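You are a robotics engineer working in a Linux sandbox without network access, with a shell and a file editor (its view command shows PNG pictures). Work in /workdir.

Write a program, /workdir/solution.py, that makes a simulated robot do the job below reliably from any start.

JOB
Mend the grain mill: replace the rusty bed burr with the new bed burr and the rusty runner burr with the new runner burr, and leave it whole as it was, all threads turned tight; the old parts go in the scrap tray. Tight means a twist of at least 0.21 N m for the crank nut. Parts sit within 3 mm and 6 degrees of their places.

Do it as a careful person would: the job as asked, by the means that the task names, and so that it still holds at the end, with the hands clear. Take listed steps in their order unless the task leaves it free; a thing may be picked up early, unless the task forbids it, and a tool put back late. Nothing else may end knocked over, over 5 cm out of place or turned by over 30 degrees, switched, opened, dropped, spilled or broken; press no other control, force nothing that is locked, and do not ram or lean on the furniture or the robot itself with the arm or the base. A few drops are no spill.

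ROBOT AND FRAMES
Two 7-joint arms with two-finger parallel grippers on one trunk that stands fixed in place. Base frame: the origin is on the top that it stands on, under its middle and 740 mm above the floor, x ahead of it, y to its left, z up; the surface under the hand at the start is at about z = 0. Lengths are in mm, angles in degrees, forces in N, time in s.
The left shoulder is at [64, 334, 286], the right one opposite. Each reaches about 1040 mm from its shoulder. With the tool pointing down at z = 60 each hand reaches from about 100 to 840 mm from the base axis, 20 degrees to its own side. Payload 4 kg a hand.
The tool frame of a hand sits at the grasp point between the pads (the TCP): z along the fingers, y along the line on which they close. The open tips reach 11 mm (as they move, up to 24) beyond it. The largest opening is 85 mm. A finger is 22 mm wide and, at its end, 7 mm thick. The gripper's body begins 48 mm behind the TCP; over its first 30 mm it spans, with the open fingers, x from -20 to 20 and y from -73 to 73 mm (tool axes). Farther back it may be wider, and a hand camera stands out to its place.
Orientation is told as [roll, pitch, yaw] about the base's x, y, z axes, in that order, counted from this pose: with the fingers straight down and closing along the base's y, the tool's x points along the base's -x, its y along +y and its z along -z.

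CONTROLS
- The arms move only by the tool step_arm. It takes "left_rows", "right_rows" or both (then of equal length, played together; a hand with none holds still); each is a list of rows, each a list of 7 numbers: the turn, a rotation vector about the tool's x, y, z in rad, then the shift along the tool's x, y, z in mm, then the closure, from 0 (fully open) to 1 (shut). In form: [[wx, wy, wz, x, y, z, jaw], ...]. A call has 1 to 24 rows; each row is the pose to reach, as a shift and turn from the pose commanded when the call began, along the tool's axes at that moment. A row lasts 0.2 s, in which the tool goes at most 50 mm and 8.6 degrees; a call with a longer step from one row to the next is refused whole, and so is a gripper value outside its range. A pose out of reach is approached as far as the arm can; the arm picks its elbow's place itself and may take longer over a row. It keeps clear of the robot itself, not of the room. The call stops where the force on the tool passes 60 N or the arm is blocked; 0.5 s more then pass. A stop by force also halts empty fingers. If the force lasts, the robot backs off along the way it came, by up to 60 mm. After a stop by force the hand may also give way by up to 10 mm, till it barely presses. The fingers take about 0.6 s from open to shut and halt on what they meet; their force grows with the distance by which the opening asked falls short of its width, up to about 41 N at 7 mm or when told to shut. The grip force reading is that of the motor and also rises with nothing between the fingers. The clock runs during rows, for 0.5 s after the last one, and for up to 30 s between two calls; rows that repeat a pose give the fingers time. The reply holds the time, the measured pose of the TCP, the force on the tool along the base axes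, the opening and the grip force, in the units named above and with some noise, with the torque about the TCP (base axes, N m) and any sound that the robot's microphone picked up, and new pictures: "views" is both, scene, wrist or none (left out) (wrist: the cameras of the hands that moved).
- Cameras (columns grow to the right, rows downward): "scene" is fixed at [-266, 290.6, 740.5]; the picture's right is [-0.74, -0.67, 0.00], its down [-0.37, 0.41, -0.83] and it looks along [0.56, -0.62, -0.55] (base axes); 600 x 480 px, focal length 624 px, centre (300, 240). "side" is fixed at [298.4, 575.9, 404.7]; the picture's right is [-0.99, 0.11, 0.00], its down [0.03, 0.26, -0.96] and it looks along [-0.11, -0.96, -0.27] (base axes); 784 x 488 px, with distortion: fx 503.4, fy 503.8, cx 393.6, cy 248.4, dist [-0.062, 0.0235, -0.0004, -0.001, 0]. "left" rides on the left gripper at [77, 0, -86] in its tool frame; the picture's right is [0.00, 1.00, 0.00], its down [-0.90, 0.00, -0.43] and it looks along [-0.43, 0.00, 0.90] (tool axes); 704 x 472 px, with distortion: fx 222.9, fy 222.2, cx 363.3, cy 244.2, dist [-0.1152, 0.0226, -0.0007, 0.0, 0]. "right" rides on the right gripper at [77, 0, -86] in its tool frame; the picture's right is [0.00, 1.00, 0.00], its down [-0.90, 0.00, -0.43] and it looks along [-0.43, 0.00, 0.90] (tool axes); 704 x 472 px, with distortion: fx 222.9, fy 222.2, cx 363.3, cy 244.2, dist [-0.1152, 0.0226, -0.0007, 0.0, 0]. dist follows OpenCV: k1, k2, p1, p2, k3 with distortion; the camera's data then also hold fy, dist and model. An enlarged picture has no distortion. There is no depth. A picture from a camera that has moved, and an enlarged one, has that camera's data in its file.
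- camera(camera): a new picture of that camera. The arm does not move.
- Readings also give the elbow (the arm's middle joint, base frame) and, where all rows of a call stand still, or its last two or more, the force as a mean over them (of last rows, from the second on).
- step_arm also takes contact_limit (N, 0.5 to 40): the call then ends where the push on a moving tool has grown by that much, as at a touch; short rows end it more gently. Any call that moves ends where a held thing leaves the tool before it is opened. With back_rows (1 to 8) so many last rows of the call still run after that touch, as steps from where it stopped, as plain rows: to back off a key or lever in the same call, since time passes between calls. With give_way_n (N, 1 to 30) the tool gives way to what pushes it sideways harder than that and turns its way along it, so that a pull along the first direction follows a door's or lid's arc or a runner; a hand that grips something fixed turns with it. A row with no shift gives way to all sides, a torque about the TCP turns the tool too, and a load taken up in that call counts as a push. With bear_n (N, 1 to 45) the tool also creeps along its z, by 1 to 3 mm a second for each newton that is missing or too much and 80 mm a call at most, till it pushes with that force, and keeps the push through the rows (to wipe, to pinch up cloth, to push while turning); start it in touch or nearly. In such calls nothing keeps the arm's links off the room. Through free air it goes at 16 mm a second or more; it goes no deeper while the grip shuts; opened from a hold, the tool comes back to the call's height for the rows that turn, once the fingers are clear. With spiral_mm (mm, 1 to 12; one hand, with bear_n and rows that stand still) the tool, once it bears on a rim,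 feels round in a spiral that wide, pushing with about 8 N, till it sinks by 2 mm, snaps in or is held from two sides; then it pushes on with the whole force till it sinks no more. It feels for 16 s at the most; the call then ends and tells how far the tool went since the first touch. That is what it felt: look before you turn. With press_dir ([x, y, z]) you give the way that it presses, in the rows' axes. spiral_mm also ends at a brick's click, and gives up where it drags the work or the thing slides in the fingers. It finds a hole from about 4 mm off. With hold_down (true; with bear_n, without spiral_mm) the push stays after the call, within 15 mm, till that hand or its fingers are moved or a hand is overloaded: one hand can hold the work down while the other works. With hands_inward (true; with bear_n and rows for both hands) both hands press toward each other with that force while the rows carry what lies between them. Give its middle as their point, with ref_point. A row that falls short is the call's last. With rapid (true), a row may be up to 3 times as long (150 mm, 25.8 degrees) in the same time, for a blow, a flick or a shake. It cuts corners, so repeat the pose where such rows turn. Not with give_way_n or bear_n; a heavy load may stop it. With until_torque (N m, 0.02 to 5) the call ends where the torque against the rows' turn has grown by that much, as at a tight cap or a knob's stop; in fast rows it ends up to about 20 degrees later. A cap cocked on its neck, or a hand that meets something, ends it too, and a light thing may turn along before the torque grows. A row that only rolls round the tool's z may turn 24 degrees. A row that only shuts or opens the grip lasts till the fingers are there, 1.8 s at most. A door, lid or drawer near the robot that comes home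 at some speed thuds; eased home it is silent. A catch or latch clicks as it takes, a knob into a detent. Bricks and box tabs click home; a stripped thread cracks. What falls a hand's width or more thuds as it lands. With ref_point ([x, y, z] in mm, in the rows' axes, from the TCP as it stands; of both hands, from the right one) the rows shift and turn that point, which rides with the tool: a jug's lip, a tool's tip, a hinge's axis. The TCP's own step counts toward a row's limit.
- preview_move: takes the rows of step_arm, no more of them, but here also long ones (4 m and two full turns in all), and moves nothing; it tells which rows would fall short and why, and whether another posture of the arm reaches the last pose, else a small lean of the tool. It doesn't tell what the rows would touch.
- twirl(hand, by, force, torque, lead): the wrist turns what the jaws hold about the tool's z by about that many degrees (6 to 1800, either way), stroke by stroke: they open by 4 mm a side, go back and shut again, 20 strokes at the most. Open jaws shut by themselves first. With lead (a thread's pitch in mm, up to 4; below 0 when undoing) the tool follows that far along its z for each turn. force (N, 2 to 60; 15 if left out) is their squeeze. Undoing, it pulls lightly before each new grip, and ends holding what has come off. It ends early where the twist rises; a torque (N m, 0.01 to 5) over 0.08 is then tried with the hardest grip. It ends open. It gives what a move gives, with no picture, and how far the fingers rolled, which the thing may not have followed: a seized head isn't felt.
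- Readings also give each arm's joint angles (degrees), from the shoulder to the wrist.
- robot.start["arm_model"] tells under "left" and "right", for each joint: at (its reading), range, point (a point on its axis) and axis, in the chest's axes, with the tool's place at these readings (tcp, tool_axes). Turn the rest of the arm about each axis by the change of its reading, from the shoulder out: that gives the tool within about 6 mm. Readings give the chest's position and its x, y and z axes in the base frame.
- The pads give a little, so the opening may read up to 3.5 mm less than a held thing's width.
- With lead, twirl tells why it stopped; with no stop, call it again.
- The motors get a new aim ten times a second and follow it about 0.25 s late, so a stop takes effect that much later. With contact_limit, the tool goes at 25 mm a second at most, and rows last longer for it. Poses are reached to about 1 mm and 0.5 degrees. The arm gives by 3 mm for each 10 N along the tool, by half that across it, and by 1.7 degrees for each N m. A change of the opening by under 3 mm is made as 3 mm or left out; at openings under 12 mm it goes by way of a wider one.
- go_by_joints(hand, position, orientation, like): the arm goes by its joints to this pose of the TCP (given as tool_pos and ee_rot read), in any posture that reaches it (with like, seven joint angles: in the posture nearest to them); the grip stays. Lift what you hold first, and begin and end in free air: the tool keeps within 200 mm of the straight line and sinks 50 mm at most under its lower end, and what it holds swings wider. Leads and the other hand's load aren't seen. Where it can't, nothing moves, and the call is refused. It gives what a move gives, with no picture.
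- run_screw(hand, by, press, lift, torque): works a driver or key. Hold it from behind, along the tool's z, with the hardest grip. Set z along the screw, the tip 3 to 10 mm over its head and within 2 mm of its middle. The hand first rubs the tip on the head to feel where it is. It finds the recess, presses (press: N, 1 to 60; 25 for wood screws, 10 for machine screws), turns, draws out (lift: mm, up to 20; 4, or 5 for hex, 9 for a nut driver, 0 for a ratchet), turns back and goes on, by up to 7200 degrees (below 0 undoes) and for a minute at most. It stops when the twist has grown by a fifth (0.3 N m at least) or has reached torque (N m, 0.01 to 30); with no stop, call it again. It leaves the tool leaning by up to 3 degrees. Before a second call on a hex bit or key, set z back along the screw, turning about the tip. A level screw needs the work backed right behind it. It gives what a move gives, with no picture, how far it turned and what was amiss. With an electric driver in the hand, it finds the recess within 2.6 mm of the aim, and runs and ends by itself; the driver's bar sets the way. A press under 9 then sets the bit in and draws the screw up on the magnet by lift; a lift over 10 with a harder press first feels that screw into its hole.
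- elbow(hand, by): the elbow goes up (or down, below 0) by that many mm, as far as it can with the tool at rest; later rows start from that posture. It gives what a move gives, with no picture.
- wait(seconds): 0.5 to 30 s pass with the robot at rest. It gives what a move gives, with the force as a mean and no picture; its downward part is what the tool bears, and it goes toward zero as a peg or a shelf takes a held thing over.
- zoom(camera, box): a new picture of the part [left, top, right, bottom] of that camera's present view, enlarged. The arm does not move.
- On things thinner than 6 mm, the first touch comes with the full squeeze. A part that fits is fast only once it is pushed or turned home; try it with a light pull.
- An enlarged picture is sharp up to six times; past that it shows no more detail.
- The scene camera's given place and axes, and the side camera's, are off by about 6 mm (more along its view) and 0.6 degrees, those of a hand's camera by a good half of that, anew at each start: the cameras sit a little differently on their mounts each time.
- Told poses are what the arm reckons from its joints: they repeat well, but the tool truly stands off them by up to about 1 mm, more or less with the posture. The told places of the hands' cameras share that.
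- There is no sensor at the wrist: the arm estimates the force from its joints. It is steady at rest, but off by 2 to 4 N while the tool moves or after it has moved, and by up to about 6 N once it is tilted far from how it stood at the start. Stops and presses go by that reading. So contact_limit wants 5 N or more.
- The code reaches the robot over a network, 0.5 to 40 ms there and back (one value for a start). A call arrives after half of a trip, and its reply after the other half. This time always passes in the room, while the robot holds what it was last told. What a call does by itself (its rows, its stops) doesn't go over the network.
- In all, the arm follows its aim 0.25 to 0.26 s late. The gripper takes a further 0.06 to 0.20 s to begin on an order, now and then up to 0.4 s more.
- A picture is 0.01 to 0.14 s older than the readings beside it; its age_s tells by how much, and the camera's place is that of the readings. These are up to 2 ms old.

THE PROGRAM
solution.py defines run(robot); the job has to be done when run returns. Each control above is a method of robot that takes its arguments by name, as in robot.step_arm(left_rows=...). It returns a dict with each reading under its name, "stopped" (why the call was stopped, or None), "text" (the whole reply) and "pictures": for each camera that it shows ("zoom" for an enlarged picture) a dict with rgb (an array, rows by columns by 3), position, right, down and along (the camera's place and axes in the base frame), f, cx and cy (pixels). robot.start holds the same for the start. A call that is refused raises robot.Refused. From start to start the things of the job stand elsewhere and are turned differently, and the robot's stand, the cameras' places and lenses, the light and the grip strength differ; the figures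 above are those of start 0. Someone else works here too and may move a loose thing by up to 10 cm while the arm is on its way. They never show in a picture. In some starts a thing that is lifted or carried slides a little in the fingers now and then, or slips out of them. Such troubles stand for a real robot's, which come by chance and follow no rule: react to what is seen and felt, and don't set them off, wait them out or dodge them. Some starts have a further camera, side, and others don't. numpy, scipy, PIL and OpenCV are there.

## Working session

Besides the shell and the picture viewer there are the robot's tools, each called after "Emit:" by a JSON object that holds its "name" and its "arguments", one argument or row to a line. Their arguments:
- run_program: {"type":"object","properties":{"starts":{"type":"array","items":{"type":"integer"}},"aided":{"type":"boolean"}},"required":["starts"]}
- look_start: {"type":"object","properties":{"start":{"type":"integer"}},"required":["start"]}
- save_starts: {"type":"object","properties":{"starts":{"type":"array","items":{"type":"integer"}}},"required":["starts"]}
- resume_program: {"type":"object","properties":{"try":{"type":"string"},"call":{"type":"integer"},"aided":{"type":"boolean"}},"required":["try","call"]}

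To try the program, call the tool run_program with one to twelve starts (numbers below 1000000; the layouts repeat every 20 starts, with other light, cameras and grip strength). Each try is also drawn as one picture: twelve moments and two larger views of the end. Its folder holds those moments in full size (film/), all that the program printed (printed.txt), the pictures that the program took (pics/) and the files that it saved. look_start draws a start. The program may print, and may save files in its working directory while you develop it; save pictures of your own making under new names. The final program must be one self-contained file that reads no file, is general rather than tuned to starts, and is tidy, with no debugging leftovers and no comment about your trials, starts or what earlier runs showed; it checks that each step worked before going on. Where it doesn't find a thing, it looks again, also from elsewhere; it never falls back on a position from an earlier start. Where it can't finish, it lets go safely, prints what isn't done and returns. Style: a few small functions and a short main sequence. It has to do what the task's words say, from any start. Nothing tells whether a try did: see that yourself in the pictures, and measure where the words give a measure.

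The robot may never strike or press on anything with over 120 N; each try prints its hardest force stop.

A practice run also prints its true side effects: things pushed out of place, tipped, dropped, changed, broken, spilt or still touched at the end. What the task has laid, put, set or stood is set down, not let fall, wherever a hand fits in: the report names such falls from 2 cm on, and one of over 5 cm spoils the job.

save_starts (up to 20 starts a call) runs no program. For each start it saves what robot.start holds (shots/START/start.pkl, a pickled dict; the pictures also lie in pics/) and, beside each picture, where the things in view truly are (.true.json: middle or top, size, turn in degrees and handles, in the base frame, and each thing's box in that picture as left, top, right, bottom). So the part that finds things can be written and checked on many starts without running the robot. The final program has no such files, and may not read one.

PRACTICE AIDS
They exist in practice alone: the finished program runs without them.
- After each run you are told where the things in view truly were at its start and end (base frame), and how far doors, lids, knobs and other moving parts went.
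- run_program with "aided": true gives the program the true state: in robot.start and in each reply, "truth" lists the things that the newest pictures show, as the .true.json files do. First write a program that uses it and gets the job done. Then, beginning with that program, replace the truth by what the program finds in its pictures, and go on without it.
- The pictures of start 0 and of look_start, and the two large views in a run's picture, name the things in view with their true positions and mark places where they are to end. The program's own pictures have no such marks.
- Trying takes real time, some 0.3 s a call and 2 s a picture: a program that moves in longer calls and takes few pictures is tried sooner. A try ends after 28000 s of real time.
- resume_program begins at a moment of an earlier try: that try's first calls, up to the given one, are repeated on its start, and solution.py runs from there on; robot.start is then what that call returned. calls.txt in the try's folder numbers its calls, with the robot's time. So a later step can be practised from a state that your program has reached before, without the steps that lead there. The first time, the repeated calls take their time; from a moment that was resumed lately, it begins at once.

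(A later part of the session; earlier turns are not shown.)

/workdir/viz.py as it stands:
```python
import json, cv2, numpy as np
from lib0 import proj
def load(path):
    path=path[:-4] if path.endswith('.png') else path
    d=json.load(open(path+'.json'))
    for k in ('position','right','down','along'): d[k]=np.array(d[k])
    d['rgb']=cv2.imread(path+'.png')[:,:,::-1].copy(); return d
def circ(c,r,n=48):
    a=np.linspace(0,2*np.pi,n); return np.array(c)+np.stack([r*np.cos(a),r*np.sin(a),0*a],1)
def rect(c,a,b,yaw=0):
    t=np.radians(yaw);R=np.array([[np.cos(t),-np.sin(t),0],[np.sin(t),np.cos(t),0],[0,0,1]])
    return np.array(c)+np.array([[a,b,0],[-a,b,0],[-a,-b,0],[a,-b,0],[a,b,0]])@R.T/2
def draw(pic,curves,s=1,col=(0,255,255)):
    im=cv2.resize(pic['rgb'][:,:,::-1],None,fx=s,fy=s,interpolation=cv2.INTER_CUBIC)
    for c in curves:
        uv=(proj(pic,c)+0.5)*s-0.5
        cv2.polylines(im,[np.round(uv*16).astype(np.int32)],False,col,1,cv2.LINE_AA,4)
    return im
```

```bash
cd /workdir && cat src/g_handle.py
```

```text
# ---------------------------------------------------------------- finding and taking a part

GOOD_FIT = 0.25     # of an outline where the part is expected
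SURE_FIT = 0.33     # of a part that may lie anyhow, or not be there at all
FAINT_FIT = 0.27    # the same for the new runner, whose bright tube shows few edges


def sight(arm, part, guess, span, turn=None):
    """Fit a part's outline to a close picture: its score and pose."""
    view = arm.zoom(apply(guess, part.outline[:, :3]), span + 4)
    if view is None:
        return 0.0, guess
    score, found = fit(view, part.outline, guess, span, min(part.period / 2, 45 if turn is None else turn))
    LOG("sight", part.name, "%.2f" % score, P(found), TRUE(part))  # DEV
    OVER(view, part.outline, found, part.name + " %.2f" % score, guess, arm)  # DEV
    return score, found


def check_hold(arm):
    """See how the held part sits, as it may have slid down between the fingers; tells whether it shows."""
    part, guess = arm.part, arm.tool @ arm.hold
    view = arm.zoom(apply(guess, part.outline[:, :3]), 12)
    fits = [fit(view, part.outline, shifted(guess, -drop * UP), 6) for drop in np.arange(0, 10, 1.5)]
    worth = [score - 0.02 * (guess - found)[2, 3] - min(gap(guess, found) / 10, 0.4) ** 2 for score, found in fits]
    score, found = fit(view, part.outline, fits[np.argmax(worth)][1], 1.5, min(part.period / 2, 6))
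    LOG("hold", part.name, "%.2f" % score, np.round((found - guess)[:3, 3], 1), np.round(worth, 2), TRUE(part))  # DEV
    OVER(view, part.outline, found, part.name + " %.2f" % score, guess, arm)  # DEV
    if score > GOOD_FIT:
        arm.hold = np.linalg.inv(arm.tool) @ found
    return score > GOOD_FIT


def look_past_hand(arm):
    """A picture that ends at the hand's own fingertips."""
    view = arm.look()
    view.rgb = view.rgb[:int(view.project(apply(arm.tool, np.array([12.0, 0, 12])))[1])]
    return view


def likely_place(bench, part, views, tried):
    """The best patch of the part's colour and size, on the table or on the mill: its score, middle and floor."""
    allowed = (beside(np.dstack([GRID_X, GRID_Y]), bench.fixtures()).min(2) > 8) & around(part.pose, 110 * len(views))
    for other in bench.parts:
        if other.colour == part.colour and not other.missing:
            allowed &= ~around(other.pose, 35)
    found, on_mill = [], around(bench.mill, 90)
    for floor, region in ((0, ~around(bench.mill, 70)), (PLATE_Z, on_mill), (160, on_mill)):
        z, outside = floor + part.middle[2] + 5, 1.8 * part.radius
        marks = [(part.colour, z, ring(0, 0.8 * part.radius), 1), (part.colour, z, ring(outside, outside + 12), -1)]
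        for point in tried:
            region = region & ~around(pose(point), 30 * (abs(point[2] - z) < 40))
        score, where = match(views, marks, allowed=allowed & region, agree=2)
        found.append((score, where[:3, 3] + z * UP, floor))
    return max(found, key=lambda place: place[0])


def teeth(views, bed):
    """How plainly the top of a bed burr at this pose shows its 24 teeth; middling if no view faces it."""
    rings = apply(bed, np.array([unit(np.arange(360)).T * radius + 12 * UP for radius in (19, 21, 23, 25)]))
    shades = [np.log(view.sample(view.rgb, view.project(rings)) + 10).mean((0, 2))
              for view in views if (view.position - bed[:3, 3]) @ bed[:3, 2] > 70]
    return max((abs(np.fft.rfft(shade))[22:27].max() for shade in shades), default=1.5)


def settled(bench, part, where, views):
    """A fitted pose, set straight where the part must be lying flat or sitting on the spindle."""
    if part in (bench.old_bed, bench.new_bed):
        ways = (where, where @ part.handles[1].foot)
        LOG("teeth", [(round(lean_of(way)), round(teeth(views, way), 1)) for way in ways])  # DEV
        where = min(ways, key=lean_of) if part is bench.old_bed else max(ways, key=partial(teeth, views))
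    if lean_of(where) < 7:
        where = pose(where[:3, 3], yaw_of(where if part.period else part.pose))
        if bench.on_spindle(where):
            where[:2, 3] = bench.mill[:2, 3]
    drop = min(np.array([0, 18, PLATE_Z, part.seat_z]) - part.underside(where), key=abs)
    return shifted(where, drop * (abs(drop) < 3) * UP)


def examine(bench, part, point, floor):
    """Look at a point from three sides; tells whether the part lies there, in whatever attitude."""
    arm, views = bench.left, []
    park(bench, bench.right)
    for _ in range(3):
        if hover(bench, arm, point, views):
            views += filter(None, [arm.zoom(point[None], np.linalg.norm(part.shell - part.middle, axis=1).max() + 30)])
    if len(views) < 2:
        return False
    score, found = fit_freely(views, part, point, floor)
    EXAMINED(bench, part, point, floor, views, score, found)  # DEV
    enough = FAINT_FIT if part is bench.new_runner else SURE_FIT
    if score > enough and beside(apply(found, part.middle), bench.fixtures()).min() > 8:
        part.pose, part.missing = settled(bench, part, found, views), False
    return not part.missing


def search(bench, part):
    """Look for a part where it was last believed to be, then round the mill, then all over the table."""
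    arm, last, views, tried = bench.left, part.pose[:3, 3] * [1, 1, 0], [], []
    seat = (apply(bench.seat(part), part.middle) + 8 * UP, part.seat_z)
    park(bench, bench.right)
    if gap(part.pose, bench.mill) < 30 and examine(bench, part, *seat):
        return
    for point in (last, bench.mill[:3, 3], *(arm.from_polar(*lookout)[:3, 3] * [1, 1, 0] for lookout in LOOKOUTS)):
        for _ in range(2):
            hover(bench, arm, point, views[-1:])
            views.append(look_past_hand(arm))
            SEARCHED(bench, part, views[-1])  # DEV
        for _ in range(2):
            score, place, floor = likely_place(bench, part, views, tried)
            LOG("likely", part.name, "%.2f" % score, np.round(place), TRUE(part))  # DEV
            if score < 0.3:
                break
            if examine(bench, part, place, floor):
                return
            tried.append(place)
    if not examine(bench, part, *seat):
        raise Hopeless(f"the {part.name} was not found")


def comforts(bench, arm, part, width, poses, grips):
    """How well each grip (columns) suits taking or leaving a part at each of these equally high poses (rows)."""
    poses, floor = np.array(poses), part.underside(poses[0])
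    return np.vstack([bench.comfort(arm, part, width, (some[:, None] @ grips).reshape(-1, 4, 4), floor).reshape(len(some), -1)
                      for some in np.array_split(poses, len(poses) // 50 + 1)])


def plan_grip(bench, arm, part, width, grips, goals):
    """The best grip by which a part can be taken and left at one of the goals, or None."""
    taking = comforts(bench, arm, part, width, [part.pose], grips)[0]
    grips, taking = grips[taking > 0], taking[taking > 0]
    if not len(grips) or not goals:
        return None
    ends, leaving = np.array(goals)[:, None] @ grips, comforts(bench, arm, part, width, goals, grips)
    LOG("plan", part.name, arm.side, "grips", len(grips), "pairs", (leaving > 0).sum())  # DEV
    scores = (leaving > 0) * bench.central(goals) * (np.minimum(taking, leaving) + 0.2 * (taking + leaving))
    at = best_in_reach(bench, arm, scores, np.broadcast_to(part.pose @ grips, ends.shape), ends)
    return None if at is None else grips[at[1]]


def clasp(arm, part, width):
    """Shut the fingers on a part; tells whether it is held."""
    arm.grip(width - 10)
    if not arm.feels(width):
        return False
    arm.part, arm.width, arm.hold = part, width, np.linalg.inv(arm.tool) @ part.pose
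    return True


def close_on(arm, part, width, grip):
    """Come down round a part and grip it; tells whether it is held."""
    tool = part.pose @ grip
    touched = arm.move(tool, stride=5, contact_limit=8)
    if not touched or arm.tool[2, 3] < tool[2, 3] + 3:
        arm.settle(shifted(tool, (arm.tool[2, 3] + 1.5 - tool[2, 3]) * touched * UP))
        if clasp(arm, part, width):
            arm.hold[1, 3] = np.linalg.inv(grip)[1, 3]
            return True
        arm.grip(width + 16)
    arm.refused.append(tool)
    arm.rise(part.height + 20)
    return False


def lift_clear(bench, arm):
    """Raise the held part off the spindle or whatever it lies on."""
    where = arm.tool @ arm.hold
    rise = TIP_Z + 10 - where[2, 3] if bench.on_spindle(where) else 30
    if rise > 3 and arm.rise(rise):
        raise Failed(f"the {arm.part.name} is stuck")


def take(bench, arm, part, handle, tilts, goals):
    """Pick a part up so that it can be left at one of the goals; tells whether the arm can."""
    for _ in range(4):
        grip = plan_grip(bench, arm, part, handle.width, handle.grips(tilts=tilts), goals)
        if grip is None:
            return False
        known, seated = part.pose, bench.on_spindle(part.pose)
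        across, height = (known @ grip)[:3, 1], max(TIP_Z + 20 - known[2, 3] - handle.tip_z, 30) if seated else 80
        above = pose(height * (UP - across[2] * across))
        arm.opening = handle.width + 16
        travel(bench, arm, above @ known @ grip)
        score, found = sight(arm, part, known, *((3, 8) if seated else (12, 45) if lean_of(known) < 5 else (5, 4)))
        if score > GOOD_FIT:
            part.pose = shifted(found, known[:3, 3] - found[:3, 3]) if seated else found
        elif not seated and lean_of(known) < 5:
            part.lose(known, "is not where it was")
        if gap(known, part.pose) < 8 and abs(wrap(yaw_of(known) - yaw_of(part.pose))) < 10:
            arm.move(above @ part.pose @ grip)
            if close_on(arm, part, handle.width, grip):
                lift_clear(bench, arm)
                return True
    part.lose(part.pose, "could not be gripped")


def let_go(arm, rise):
    part, arm.part = arm.part, None
    part.pose = arm.tool @ arm.hold
    arm.grip(arm.width + 16)
    arm.rise(rise)


def free_fingers(arm):
    """Set down whatever is between the fingers right where it is, open them and draw back."""
    arm.part, arm.slipped = None, False
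    arm.grip(arm.opening)
    if arm.read("grip_width") > arm.opening + 2:
        arm.move(shifted(arm.tool, (20 - arm.tool[2, 3]) * UP), stride=5, contact_limit=6)
    arm.grip(arm.width + 16)
    arm.rise(80)


# ---------------------------------------------------------------- laying a part down

UPRIGHT = (np.eye(4),)
LEFT_FRONT = np.array([250.0, 100, 0])  # where the left hand works best
NEAREST, NEARBY, ANYWHERE = 0, 15, 99   # by how much a spot may be worse than the best


def ways_up(bench, part, where):
    """The attitudes in which to put down a part that lies so: a quarter turn nearer to upright, or else the same."""
    spins = range(0, 360, 180 if part is bench.crank else 60)
    sides = [pose([0, 0, 0], roll=90) @ pose([0, 0, 0], spin) for spin in spins]
    same = [shifted(where, -where[:3, 3])]
    return [sides, same] if lean_of(where) > 150 else [UPRIGHT, same] if lean_of(where) > 45 else [UPRIGHT]


def free_room(bench, part, points):
    """Level distance from a 2-D array of points to all that is not known to be bare table."""
    bare = cv2.distanceTransform(bench.bare.astype(np.uint8), cv2.DIST_L2, 5) * CELL
    cells = ((points[..., :2] - [GRID_X.min(), GRID_Y.min()]) / CELL).astype(np.float32)
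    return np.minimum(cv2.remap(bare, cells, None, cv2.INTER_NEAREST), beside(points, bench.obstacles(part)).min(2))


def free_spots(bench, arm, part, size, spread):
    """Bare spots near the mill, off the way to the tray, where this arm and the left one work with ease."""
    spots = np.dstack([GRID_X, GRID_Y, 0 * GRID_X])[::10, ::10].reshape(-1, 3)
    shunned = bench.fixtures() + (placed(bench.tray, TRAY_SOLIDS) if bench.tray is not None else [])
    room = np.min([free_room(bench, part, spots[None])[0], beside(spots, shunned).min(1) - 35, spots[:, 0] - 40], 0)
    spots, room = spots[room > size + 14], room[room > size + 14]
    if not len(spots):
        raise Failed(f"there is no room for the {part.name}")
    grips = part.handles[0].grips(headings=range(0, 360, 20), tilts=part.tilts[-1:] if arm is bench.left else (0, 20))
    ease = [np.sort(comforts(bench, hand, part, part.handles[0].width, [*map(pose, spots)], grips))[:, -5:].mean(1)
            for hand in {arm, bench.left}]
    worth = 1.5 * np.min(ease, 0) + np.minimum(room - size, 40) / 2 - np.linalg.norm(spots - bench.mill[:3, 3], axis=1) / 12
    chosen = []
    for k in np.argsort(-worth):
        if worth[k] >= worth.max() - spread and all(np.linalg.norm(spots[k] - spot) > 80 for spot in chosen):
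            chosen.append(spots[k])
    return chosen[:30]


def onward_ease(bench, part, poses):
    """How well the left hand can go on with a part from each of these poses: to mount it or to turn it further up."""
    if lean_of(poses[0]) < 45:
        handle = part.handles[0]
        return comforts(bench, bench.left, part, handle.width, poses, handle.grips(tilts=part.tilts[-1:])).max(1)
    goals, ease = free_places(bench, bench.left, part, ways_up(bench, part, poses[0])[0], ANYWHERE), np.zeros(len(poses))
    for handle in part.handles:
        grips = handle.grips()
        leaving = comforts(bench, bench.left, part, handle.width, goals, grips).max(0)
        taking = comforts(bench, bench.left, part, handle.width, poses, grips[leaving > 0])
        ease = np.maximum(ease, np.minimum(taking, leaving[leaving > 0]).max(1, initial=0))
    return np.minimum(ease, 25)


def free_places(bench, arm, part, attitudes=UPRIGHT, spread=NEAREST):
    """Poses for a part on the table, from which the left hand can take it again and go on with it."""
    size = 40 if lean_of(attitudes[0]) > 45 or part is bench.crank else part.radius
    turns = [pose([0, 0, 0], yaw) @ attitude for attitude in attitudes for yaw in range(0, 360, 20)]
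    hulls = carried(np.array(turns), part.shell)
    offsets = (hulls.min(1) + hulls.max(1) * [1, 1, 0]) / [2, 2, 1]
    goals = np.array([shifted(turn, spot - offset) for spot in free_spots(bench, arm, part, size, spread)
                      for turn, offset in zip(turns, offsets)])
    ease = onward_ease(bench, part, goals) - 99 * (free_room(bench, part, carried(goals, part.shell[::2])).min(1) < 10)
    return list(goals[ease >= min(0.7 * ease.max(), ease.max())])


def tray_places(bench, part):
    """Poses in the tray: its far end for the tall runner, any free spot for the bed."""
    if bench.tray is None:
        raise Hopeless("the scrap tray was not found")
    away = np.sign((bench.tray[:3, 3] - bench.left.shoulder) @ bench.tray[:3, 0])
    along = (32, 55) if part is bench.old_runner else (-55, -40, -20, 40, 55)
    spots = apply(bench.tray, np.array([[away * u, v, 4] for u in along for v in (0, -16, 16)]))
    spots = spots[beside(spots, bench.obstacles(part)).min(1) > part.radius + 9]
    return [pose(spot, yaw) for spot in spots for yaw in range(0, 360, 30)]


def best_goal(bench, arm, *choices):
    """The goal at which the arm can best leave what it holds, from the first list that has one."""
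    for goals in filter(None, choices):
        tools = np.array(goals) @ np.linalg.inv(arm.hold)
        scores = bench.comfort(arm, arm.part, arm.width, tools, arm.part.underside(goals[0]) - 1)
        at = best_in_reach(bench, arm, scores * bench.central(goals)[:, 0], tools)
        if at is not None:
            return goals[at[0]]
    raise Failed(f"the {arm.part.name} cannot be brought to its place")


def stand_off(bench, arm, goal, z, back):
    """Hold the part at a height, short of its goal where there is room, so that the camera sees both."""
    tool = shifted(goal, (z - arm.part.underside(goal)) * UP) @ np.linalg.inv(arm.hold)
    tools = np.array([shifted(tool, -back * k * unit(tool_angles(tool)[0])) for k in (1, 0.7, 0.4, 0)])
    room = np.minimum(clearance(tools, hand_balls(arm.width), bench.obstacles(arm.part)), 4 * arm.reach(tools))
    travel(bench, arm, tools[(np.minimum(room, 20) * arm.trust(tools).round()).argmax()])


def lower(bench, arm, goal):
    """Set the held part down at a goal; tells whether nothing was in the way."""
    part, tipped = arm.part, lean_of(arm.part.pose) > 45
    travel(bench, arm, shifted(goal @ np.linalg.inv(arm.hold), 40 * UP))
    if not tipped:
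        check_hold(arm)
    tool = goal @ np.linalg.inv(arm.hold)
    touched = arm.move(shifted(tool, -8 * UP), stride=5, contact_limit=6)
    LOG("set down at", P(arm.tool @ arm.hold), "short %.1f" % (arm.tool[2, 3] - tool[2, 3]))  # DEV
    if not touched or arm.tool[2, 3] > tool[2, 3] + 9:
        arm.refused.append(tool)
        arm.rise(40)
        return False
    let_go(arm, 70)
    score, part.pose = sight(arm, part, goal, 10, 10)
    part.missing = tipped or score < GOOD_FIT
    if part.missing and not examine(bench, part, apply(goal, part.middle), 0):
        part.lose(goal, "is not where it was put")
    return True


def looks_bare(bench, arm, goal):
    """Look past the held part at its goal; a hand that leans far cannot see it and has to feel."""
    if abs(tool_angles(goal @ np.linalg.inv(arm.hold))[1]) > 40 or lean_of(goal) > 45:
        return True
    stand_off(bench, arm, goal, 110, arm.part.radius + 14)
    view, spot = arm.look(), apply(goal, arm.part.core[None]) * [1, 1, 0]
    LOG("spot wood %.2f black %.2f" % (view.shows("wood", spot).mean(), view.shows("black", spot).mean()))  # DEV
    return (view.shows("wood", spot) + view.shows("black", spot)).mean() > 0.4     # the hand and the crank are black


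def lay_aside(bench, arm, *choices):
    """Put the held part on the table, at a goal from the first list that has one in reach."""
    goal = best_goal(bench, arm, *choices)
    if not looks_bare(bench, arm, goal) or not lower(bench, arm, goal):
        bench.bare &= ~around(goal, 40)
        raise Failed(f"something lies where the {arm.part.name} was to go")


def lay_in_tray(bench, arm):
    """See where the tray stands now, and set the held part down in it."""
    for z, back in ((140, 110), (250, 140)):
        stand_off(bench, arm, best_goal(bench, arm, tray_places(bench, arm.part)), z, back)
        view = arm.look()
        score, tray = fit(view, TRAY_RIM, bench.tray, 105, 15)
        steel = view.shows("steel", apply(tray, TRAY_RIM[None, :, :3] * 0.7)).mean()
        LOG("tray again %.2f steel %.2f" % (score, steel), P(tray))  # DEV
        if score > 0.3 and steel > 0.3:
            bench.tray = tray
            if lower(bench, arm, best_goal(bench, arm, tray_places(bench, arm.part))):
                return
    raise Failed("no free place was found in the scrap tray")


def pushes(bench, part):
    """Pushes along the table with shut fingers: for each its worth, its shift and the hand's first and last pose."""
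    arm, balls, others = bench.left, hand_balls(0), bench.obstacles(part)
    body, middle = part.balls(part.pose), apply(part.pose, part.core).mean(0) * [1, 1, 0]
    fingers = Handle(0, 3 + part.underside(part.pose)).grips(headings=range(0, 360, 30), tilts=(-30, -15, 0, 15, 30))
    for way, back, length in product(unit(np.arange(0, 360, 15)).T, (10, 22, 40), (40, 70)):
        along, aside = np.array([way, np.cross(UP, way)]) @ (body[:, :3] - middle).T
        rear = middle + way * np.where(abs(aside) < body[:, 3] + 7, along - body[:, 3], 0).min()
        track = part.hull(part.pose) + np.outer([0, 0.3, 0.6, 1], length * way)[:, None]
        rooms = beside(track, others).min((1, 2))
        if rooms.min() > min(rooms[0], 0) - 15:      # it may have to slide along something
            first, halfway, last = (pose(rear + by * way) @ fingers for by in (-back, length / 2, length - 7))
            margin = np.min([clearance(first, balls, bench.obstacles()), clearance(halfway, balls, others),
                             clearance(last, balls, others), arm.reach(first), arm.reach(pose(90 * UP) @ last)], 0)
            gain = min(free_room(bench, part, track[-1:]).min(), 50) + length / 7 * way @ unit(bearing(LEFT_FRONT - middle))
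            at = margin.argmax()
            yield (margin[at] > 1) * (30 + gain + min(margin[at], 10)), length * way, first[at], last[at]


def nudge(bench, part):
    """Push a part that no grip suits to where there is more room."""
    arm, found = bench.left, list(pushes(bench, part))
    worth, shifts, firsts, lasts = map(np.array, zip(*found or [(0, UP, arm.tool, arm.tool)]))
    park(bench, bench.right)
    at = best_in_reach(bench, arm, worth * (part.underside(part.pose) < 20), firsts, lasts)
    if at is None:
        raise Failed(f"the {part.name} is out of reach")
    arm.opening = 0.0
    travel(bench, arm, shifted(firsts[at], 90 * UP))
    if not arm.move(firsts[at], stride=5, contact_limit=8):
        arm.move(lasts[at], stride=5, contact_limit=12)
    arm.refused.append(firsts[at])
    arm.rise(90)
    LOG("nudged by", np.round(shifts[at]), "from", P(part.pose))  # DEV
    part.lose(shifted(part.pose, shifts[at]), "had to be pushed clear")


# ---------------------------------------------------------------- putting a part on the spindle

def seats(bench, part):
    """Where a part may go; the crank has to suit the runner's square as it stands."""
    if part is bench.crank:
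        return [bench.seat(part) @ pose([0, 0, 0], wrap(yaw_of(bench.new_runner.pose) - part.yaw, 90))]
    step = 10 if part is bench.nut else part.period or 360
    return [bench.seat(part) @ pose([0, 0, 0], yaw) for yaw in range(0, 360, step)]


def aim(bench, arm, goal):
    """Measure the held part against the spindle's tip: the tool pose that puts it at its goal."""
    part = arm.part
    stand_off(bench, arm, goal, TIP_Z + 10, part.radius + 14)
    if not check_hold(arm):
        raise Failed(f"the {part.name} has shifted in the fingers")
    tip = pose(bench.mill[:3, 3] + TIP_Z * UP)
    view = arm.zoom(tip[None, :3, 3], 14)
    score, tip = fit(view, TIP, tip, 2.5)
    LOG("tip %.2f" % score, np.round(tip[:2, 3] - bench.mill[:2, 3], 2))  # DEV
    if score > 0.4:
        goal = shifted(goal, (tip[:3, 3] - goal[:3, 3]) * [1, 1, 0])
    return goal @ np.linalg.inv(arm.hold)


def press_down(arm, force, rows=None, **options):
    down = (-UP @ arm.tool[:3, :3]).tolist()
    arm.step(rows or arm.rows([arm.tool] * 5), bear_n=force, press_dir=down, **options)


def swung(arm, yaw):
    """The tool pose that turns the held part about its own axis."""
    middle = (arm.tool @ arm.hold)[:3, 3]
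    return pose(middle, yaw) @ pose(-middle) @ arm.tool


def slide_on(bench, arm, tool):
    """Lower the held part along the spindle to this tool pose; tells whether it got there."""
    def short():
        return arm.tool[2, 3] - tool[2, 3]
    above = shifted(tool, short() * UP)
    arm.move(above, stride=20)
    arm.settle(above)
    for _ in range(4):
        arm.move(shifted(arm.tool, -(short() + 4) * UP), stride=5, contact_limit=8)
        LOG("short %.1f" % short())  # DEV
        if short() < 1.5:
            return True
        before = short()
        press_down(arm, 10, spiral_mm=2.5)
        LOG("after spiral short %.1f" % short())  # DEV
        if short() > before - 2 and arm.part.period:
            press_down(arm, 8, arm.rows([swung(arm, yaw) for yaw in (1.5, 3, 4.5, 3, 0, -1.5, -3, -4.5, -3, 0)]))
            LOG("after wiggle short %.1f" % short())  # DEV
        if short() < 1.5 or short() > before - 2:
            return short() < 4.5    # whatever could catch it lies higher than that
    return False


def put_on(bench, arm, rest=0.0):
    """Put the held part on the spindle, down to rest above its seat."""
    for _ in range(2):
        goal = best_goal(bench, arm, seats(bench, arm.part))
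        if slide_on(bench, arm, shifted(aim(bench, arm, goal), rest * UP)):
            return
        lift_clear(bench, arm)
    raise Failed(f"the {arm.part.name} does not go on")


def square_up(arm):
    """Turn the seated part that is still held to how it was."""
    score, found = sight(arm, arm.part, arm.tool @ arm.hold, 3, 8)
    off = wrap(arm.part.yaw + 1 - yaw_of(found), arm.part.period)
    if score > GOOD_FIT and abs(off) > 1.5:
        arm.move(swung(arm, off), stride=5)
```

```bash
cd /workdir && cat src/h_job.py; cat build.py; cat mockall.sh f4.sh mcsum.sh
```

```text
# ---------------------------------------------------------------- the crank nut

PITCH = 1.25
THREAD = 7.5        # how far the nut rises till it is off
STROKE = 170.0


def nut_rise(bench):
    return max(bench.nut.pose[2, 3] - bench.nut.seat_z, 0)


def nut_grip(bench, turn):
    """The grip on the nut with the hand turned from straight ahead."""
    heading = bearing(bench.mill[:3, 3] - bench.left.shoulder) + turn - yaw_of(bench.nut.pose)
    return bench.nut.handles[0].grips(headings=[heading], tilts=[0])[0]


def roll(arm, angle, rise, **options):
    """Roll the hand clockwise about its own axis."""
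    count = int(abs(angle) / 24) + 1
    jaw = 1 - arm.opening / 85
    return arm.step([[0, 0, np.radians(angle) * k / count, 0, 0, -rise * k / count, jaw] for k in range(1, count + 1)], **options)


def stroke(bench, angle, **options):
    """Take the nut anew and turn it along its thread, clockwise by angle; tells whether it was stopped."""
    arm, nut, turn = bench.left, bench.nut, np.sign(angle) * STROKE / 2
    width, grip = nut.handles[0].width, nut_grip(bench, turn)
    if arm.part:
        arm.part = None
        arm.grip(width + 10)
        roll(arm, arm.polar(arm.tool)[3] - turn, (nut.pose @ grip)[2, 3] - arm.tool[2, 3])
        arm.settle(nut.pose @ grip)
        held = clasp(arm, nut, width)
    else:
        arm.opening = width + 16
        travel(bench, arm, shifted(nut.pose @ grip, 35 * UP))
        held = close_on(arm, nut, width, grip)
    if not held:
        nut.lose(nut.pose, "is not on the spindle")
    rise = nut_rise(bench)
    stopped = roll(arm, angle, max(-PITCH * angle / 360, -rise), **options)
    rise = np.clip(rise - PITCH * (turn - arm.polar(arm.tool)[3]) / 360, 0, THREAD)
    nut.pose = shifted(bench.seat(nut), rise * UP)
    LOG("rise %.2f" % rise)  # DEV
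    return stopped


def comes_free(arm):
    """Try the held nut with a light pull."""
    tool, before = arm.tool, arm.read("contact_force")[2]
    arm.move(shifted(tool, 4 * UP), shifted(tool, 4 * UP))
    LOG("pull %.1f" % (arm.read("contact_force")[2] - before))  # DEV
    if arm.read("contact_force")[2] - before > -5:
        return True
    arm.move(tool)
    return False


def unscrew(bench):
    for _ in range(28):
        stroke(bench, -STROKE)
        if nut_rise(bench) > THREAD - 0.01 and comes_free(bench.left):
            return lift_clear(bench, bench.left)
    raise Failed("the crank nut does not come off")


def is_tight(bench):
    """Turn the held nut on till the fingers slide round it, then measure the twist that it bears."""
    arm = bench.left
    stroke(bench, 45)
    arm.part, arm.opening = None, 45.0
    arm.call("twirl", hand=arm.side, by=90, force=60, torque=0.27, lead=PITCH)
    tight = "torque asked" in (arm.reading["stopped"] or "")
    arm.rise(40)
    return tight


def screw_on(bench):
    for _ in range(28):
        near = nut_rise(bench) < 1.5
        stopped = stroke(bench, STROKE, **({"until_torque": 0.35} if near else {}))
        if (stopped or nut_rise(bench) == 0) and is_tight(bench):
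            bench.nut.pose = bench.seat(bench.nut)
            return
    raise Failed("the crank nut does not get tight")


# ---------------------------------------------------------------- the steps of the job

def fetch(bench, part):
    """Bring a part, with either hand and any grip, nearer to standing where the left hand takes it well."""
    spreads = (ANYWHERE,) if lean_of(part.pose) > 45 else (NEARBY, ANYWHERE)
    for (arm, other), spread in product(((bench.left, bench.right), (bench.right, bench.left)), spreads):
        park(bench, other)
        for attitudes in ways_up(bench, part, part.pose):
            goals = free_places(bench, arm, part, attitudes, spread)
            if any(take(bench, arm, part, handle, handle.tilts, goals) for handle in part.handles):
                return lay_aside(bench, arm, goals)
    nudge(bench, part)


def pick_up(bench, part, goals):
    """Get a part into the left hand so that it can be left at one of the goals."""
    for _ in range(7):
        park(bench, bench.right)
        if lean_of(part.pose) < 5 and take(bench, bench.left, part, part.handles[0], part.tilts, goals):
            return
        fetch(bench, part)
    raise Failed(f"the {part.name} cannot be taken as it must")


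def take_off(bench, part):
    """Take a part off the mill and stand it on the table."""
    for _ in range(7):
        if lean_of(part.pose) < 5 and part.pose[2, 3] < 3:
            return
        if not bench.on_spindle(part.pose):
            fetch(bench, part)
            continue
        goals = free_places(bench, bench.left, part)
        if part is bench.nut:
            unscrew(bench)
        else:
            pick_up(bench, part, goals)
        lay_aside(bench, bench.left, goals)
    raise Failed(f"the {part.name} does not stand on the table")


def scrap(bench, part):
    """Put a part into the tray."""
    goals = tray_places(bench, part)
    if (abs(part.hull(np.linalg.inv(bench.tray) @ part.pose)[:, :2]) > [101, 61]).any():
        pick_up(bench, part, goals)
        lay_in_tray(bench, bench.left)


def mount(bench, part):
    """Put a part on its seat in the mill."""
    arm = bench.left
    pick_up(bench, part, seats(bench, part))
    put_on(bench, arm)
    if part is bench.crank:
        square_up(arm)
    let_go(arm, TIP_Z + 20 - part.seat_z - part.handles[0].tip_z)
    seat = pose(bench.seat(part)[:3, 3], yaw_of(part.pose))
    score, found = sight(arm, part, seat, 3, 8)
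    part.pose = pose(seat[:3, 3], yaw_of(found))
    if score < GOOD_FIT:
        part.lose(seat, "is not on its seat")


def fasten(bench, nut):
    """Put the nut on the spindle and turn it tight."""
    if not bench.on_spindle(nut.pose):
        pick_up(bench, nut, seats(bench, nut))
        put_on(bench, bench.left, THREAD)
        nut.pose = shifted(bench.seat(nut), THREAD * UP)
    screw_on(bench)


def empty_hands(bench):
    """After a mishap, put down whatever is held."""
    for arm in (bench.left, bench.right):
        if arm.slipped:
            free_fingers(arm)
        elif arm.part and bench.on_spindle(arm.tool @ arm.hold) and arm.part.underside(arm.tool @ arm.hold) < TIP_Z:
            part = arm.part
            part.pose, part.missing = arm.tool @ arm.hold, True
            free_fingers(arm)
        elif arm.part:
            ways = ways_up(bench, arm.part, arm.part.pose)
            lay_aside(bench, arm, *(free_places(bench, arm, arm.part, way, spread) for way in ways for spread in (NEARBY, ANYWHERE)))


def persist(bench, action, *parts):
    """Do a step, starting it anew after a mishap."""
    for attempt in range(9):
        try:
            empty_hands(bench)
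            if any(part.missing for part in parts):
                search(bench, *parts)
            elif attempt and bench.mill is not None:
                park(bench, bench.left)
            return action(bench, *parts)
        except Failed as mishap:
            print(mishap)
            LOG("MISHAP", mishap)  # DEV
    raise Hopeless("it keeps going wrong")


def give_up(bench):
    """Put down whatever is held and draw the hands back."""
    try:
        empty_hands(bench)
    except (Failed, Hopeless):
        for arm in (bench.left, bench.right):
            if arm.part or arm.slipped:
                free_fingers(arm)


def run(robot):
    bench = Bench(Arm(robot, "left"), Arm(robot, "right"))
    steps = [(take_off, bench.nut), (take_off, bench.crank), (take_off, bench.hopper),
             (scrap, bench.old_runner), (scrap, bench.old_bed),
             (mount, bench.new_bed), (mount, bench.new_runner),
             (mount, bench.hopper), (mount, bench.crank), (fasten, bench.nut)]
    try:
        persist(bench, survey)
        while steps:
            STAGE(bench, *steps[0])  # DEV
            persist(bench, *steps[0])
            steps.pop(0)
            bench.left.refused.clear()
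        bench.left.rise(60)
        EXTRA(bench.left)  # DEV
        print("the mill is mended")
    except Hopeless as trouble:
        print(f"{trouble}; not done:", ", ".join(f"{action.__name__} {part.name}" for action, part in steps))
        EXTRA(bench.left)  # DEV
        give_up(bench)
    print("t", bench.left.reading["t"])  # DEV
import sys,glob,re
dev=len(sys.argv)>1
out=''
for f in sorted(glob.glob('src/[a-y]_*.py')):
    if f.endswith('_dev.py') and not dev: continue
    out+=open(f).read().rstrip('\n')+'\n\n\n'
if not dev: out=''.join(l for l in out.splitlines(True) if not l.rstrip().endswith('# DEV'))
out=out.rstrip('\n')+'\n'
if len(sys.argv)>2: out+='\n'+open(sys.argv[2]).read()
open('solution.py','w').write(out)
compile(out,'solution.py','exec'); print(len(out.splitlines()),'lines')
(python3 t_mock.py 0 1 2 3 4 5 6 7 8 9 > tmp/m1.txt 2>&1 & python3 t_mock.py 10 11 12 13 14 15 16 17 18 19 > tmp/m2.txt 2>&1; wait); cat tmp/m1.txt tmp/m2.txt | grep -v "^t " | paste - - | sed 's/the mill is mended/ok/' | cut -c1-220
# replay failed MC cases compactly
n=0; A=""; B=""; for f in "$@"; do n=$((n+1)); if [ $((n%2)) = 1 ]; then A="$A $f"; else B="$B $f"; fi; done
(timeout 560 python3 t_fail4.py $A > tmp/mc1.txt 2>&1 & timeout 560 python3 t_fail4.py $B > tmp/mc2.txt 2>&1; wait)
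cat tmp/mc1.txt tmp/mc2.txt | grep "^==\|nudged\|set down\|^ok\|FAIL\|MISHAP\|Error\|line" | sed 's/ short.*//' | cut -c1-150 | awk '!($0 in seen) || /^ok|FAIL/ {print} {seen[$0]=1} /^==/ {delete seen}'
cat tmp/mc1.txt tmp/mc2.txt | sort -s -k1,1 | sed 's/mill \[[^]]*\]//; s/the [a-z ]* \(is out\|cannot\|does not\)/\1/' | cut -c1-150 | grep -v "ok | [0-9R .-]* | room \(20.0\|1[0-9].0\|99\) reach 99"; cat tmp/mc1.txt tmp/mc2.txt | awk '{n[$1]++; ok[$1]+=/ ok \|/; t[$1]+=$NF} END {for (k in n) printf "%s %d/%d %.0fs; ", k, ok[k], n[k], t[k]/n[k]; print ""}'
```

```bash
cd /workdir && cat tl.py t_w.py; ls runs | tail -50 | tr '\n' ' '; for d in runs/01[3-6]*; do echo -n "$d:$(ls $d/w*.pkl 2>/dev/null | wc -l) "; done
```

```text
# helpers for offline tests: load the sources without running anything
import sys,os,glob,re,pickle,time
sys.path.insert(0,'/workdir')
from viz import load
from stats import truth
os.makedirs('/workdir/tmp/off',exist_ok=True)
_src=''.join(open(f).read()+'\n\n' for f in sorted(glob.glob('/workdir/src/[a-y]_*.py')))
os.chdir('/workdir/tmp/off'); exec(_src); os.chdir('/workdir')
np.set_printoptions(suppress=True,precision=2,linewidth=200)
def mount_of(d):
    return pickle.load(open(sorted(glob.glob(d+'/state_*.pkl'))[0],'rb'))['mount']
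def over(view,outline,where,col=(255,255,0),im=None):
    im=view.rgb[:,:,::-1].copy() if im is None else im
    for u in view.project(apply(where,outline[:,:3])): cv2.circle(im,tuple(int(x) for x in np.round(np.clip(u,-99,9999)*16)),20,col,-1,cv2.LINE_AA,4)
    return im
import sys,pickle,glob,cv2,numpy as np
d=sys.argv[1]; ims=[]
for n in sys.argv[2:]:
    if n[0]=='w':
        w=pickle.load(open(f'runs/{d}/{n}.pkl','rb')); im=w['picture']['rgb'][:,:,::-1].copy()
    else: im=cv2.imread(f'runs/{d}/{n}.jpg')
    ims.append(cv2.resize(im,(704,int(im.shape[0]*704/im.shape[1]))))
rows=[]
for i in range(0,len(ims),2):
    r=ims[i:i+2]; h=max(x.shape[0] for x in r); r=[np.pad(x,((0,h-x.shape[0]),(0,0),(0,0))) for x in r]
    if len(r)==1: r.append(r[0]*0)
    rows.append(np.hstack(r))
cv2.imwrite('tmp/a.png',np.vstack(rows))
012_start113 012_start117 013_start101 013_start103 013_start104 013_start105 013_start106 013_start108 013_start109 013_start111 013_start112 013_start115 013_start117 013_start119 014_start202 014_start203 014_start204 014_start205 014_start206 014_start208 014_start209 014_start212 014_start214 014_start217 014_start218 014_start220 015_start221 015_start224 015_start225 015_start226 015_start227 015_start228 015_start230 015_start231 015_start233 015_start235 015_start236 015_start239 016_start120 016_start121 016_start122 016_start126 016_start127 016_start128 016_start130 016_start131 016_start133 016_start134 016_start136 016_start138 runs/013_start101:34 runs/013_start103:14 runs/013_start104:8 runs/013_start105:10 runs/013_start106:32 runs/013_start108:24 runs/013_start109:20 runs/013_start111:4 runs/013_start112:10 runs/013_start115:12 runs/013_start117:12 runs/013_start119:4 runs/014_start202:0 runs/014_start203:4 runs/014_start204:4 runs/014_start205:2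 runs/014_start206:0 runs/014_start208:24 runs/014_start209:0 runs/014_start212:0 runs/014_start214:4 runs/014_start217:0 runs/014_start218:0 runs/014_start220:0 runs/015_start221:2 runs/015_start224:2 runs/015_start225:0 runs/015_start226:0 runs/015_start227:0 runs/015_start228:0 runs/015_start230:0 runs/015_start231:10 runs/015_start233:0 runs/015_start235:0 runs/015_start236:4 runs/015_start239:0 runs/016_start120:10 runs/016_start121:21 runs/016_start122:18 runs/016_start126:10 runs/016_start127:16 runs/016_start128:8 runs/016_start130:12 runs/016_start131:10 runs/016_start133:14 runs/016_start134:6 runs/016_start136:26 runs/016_start138:8 
```

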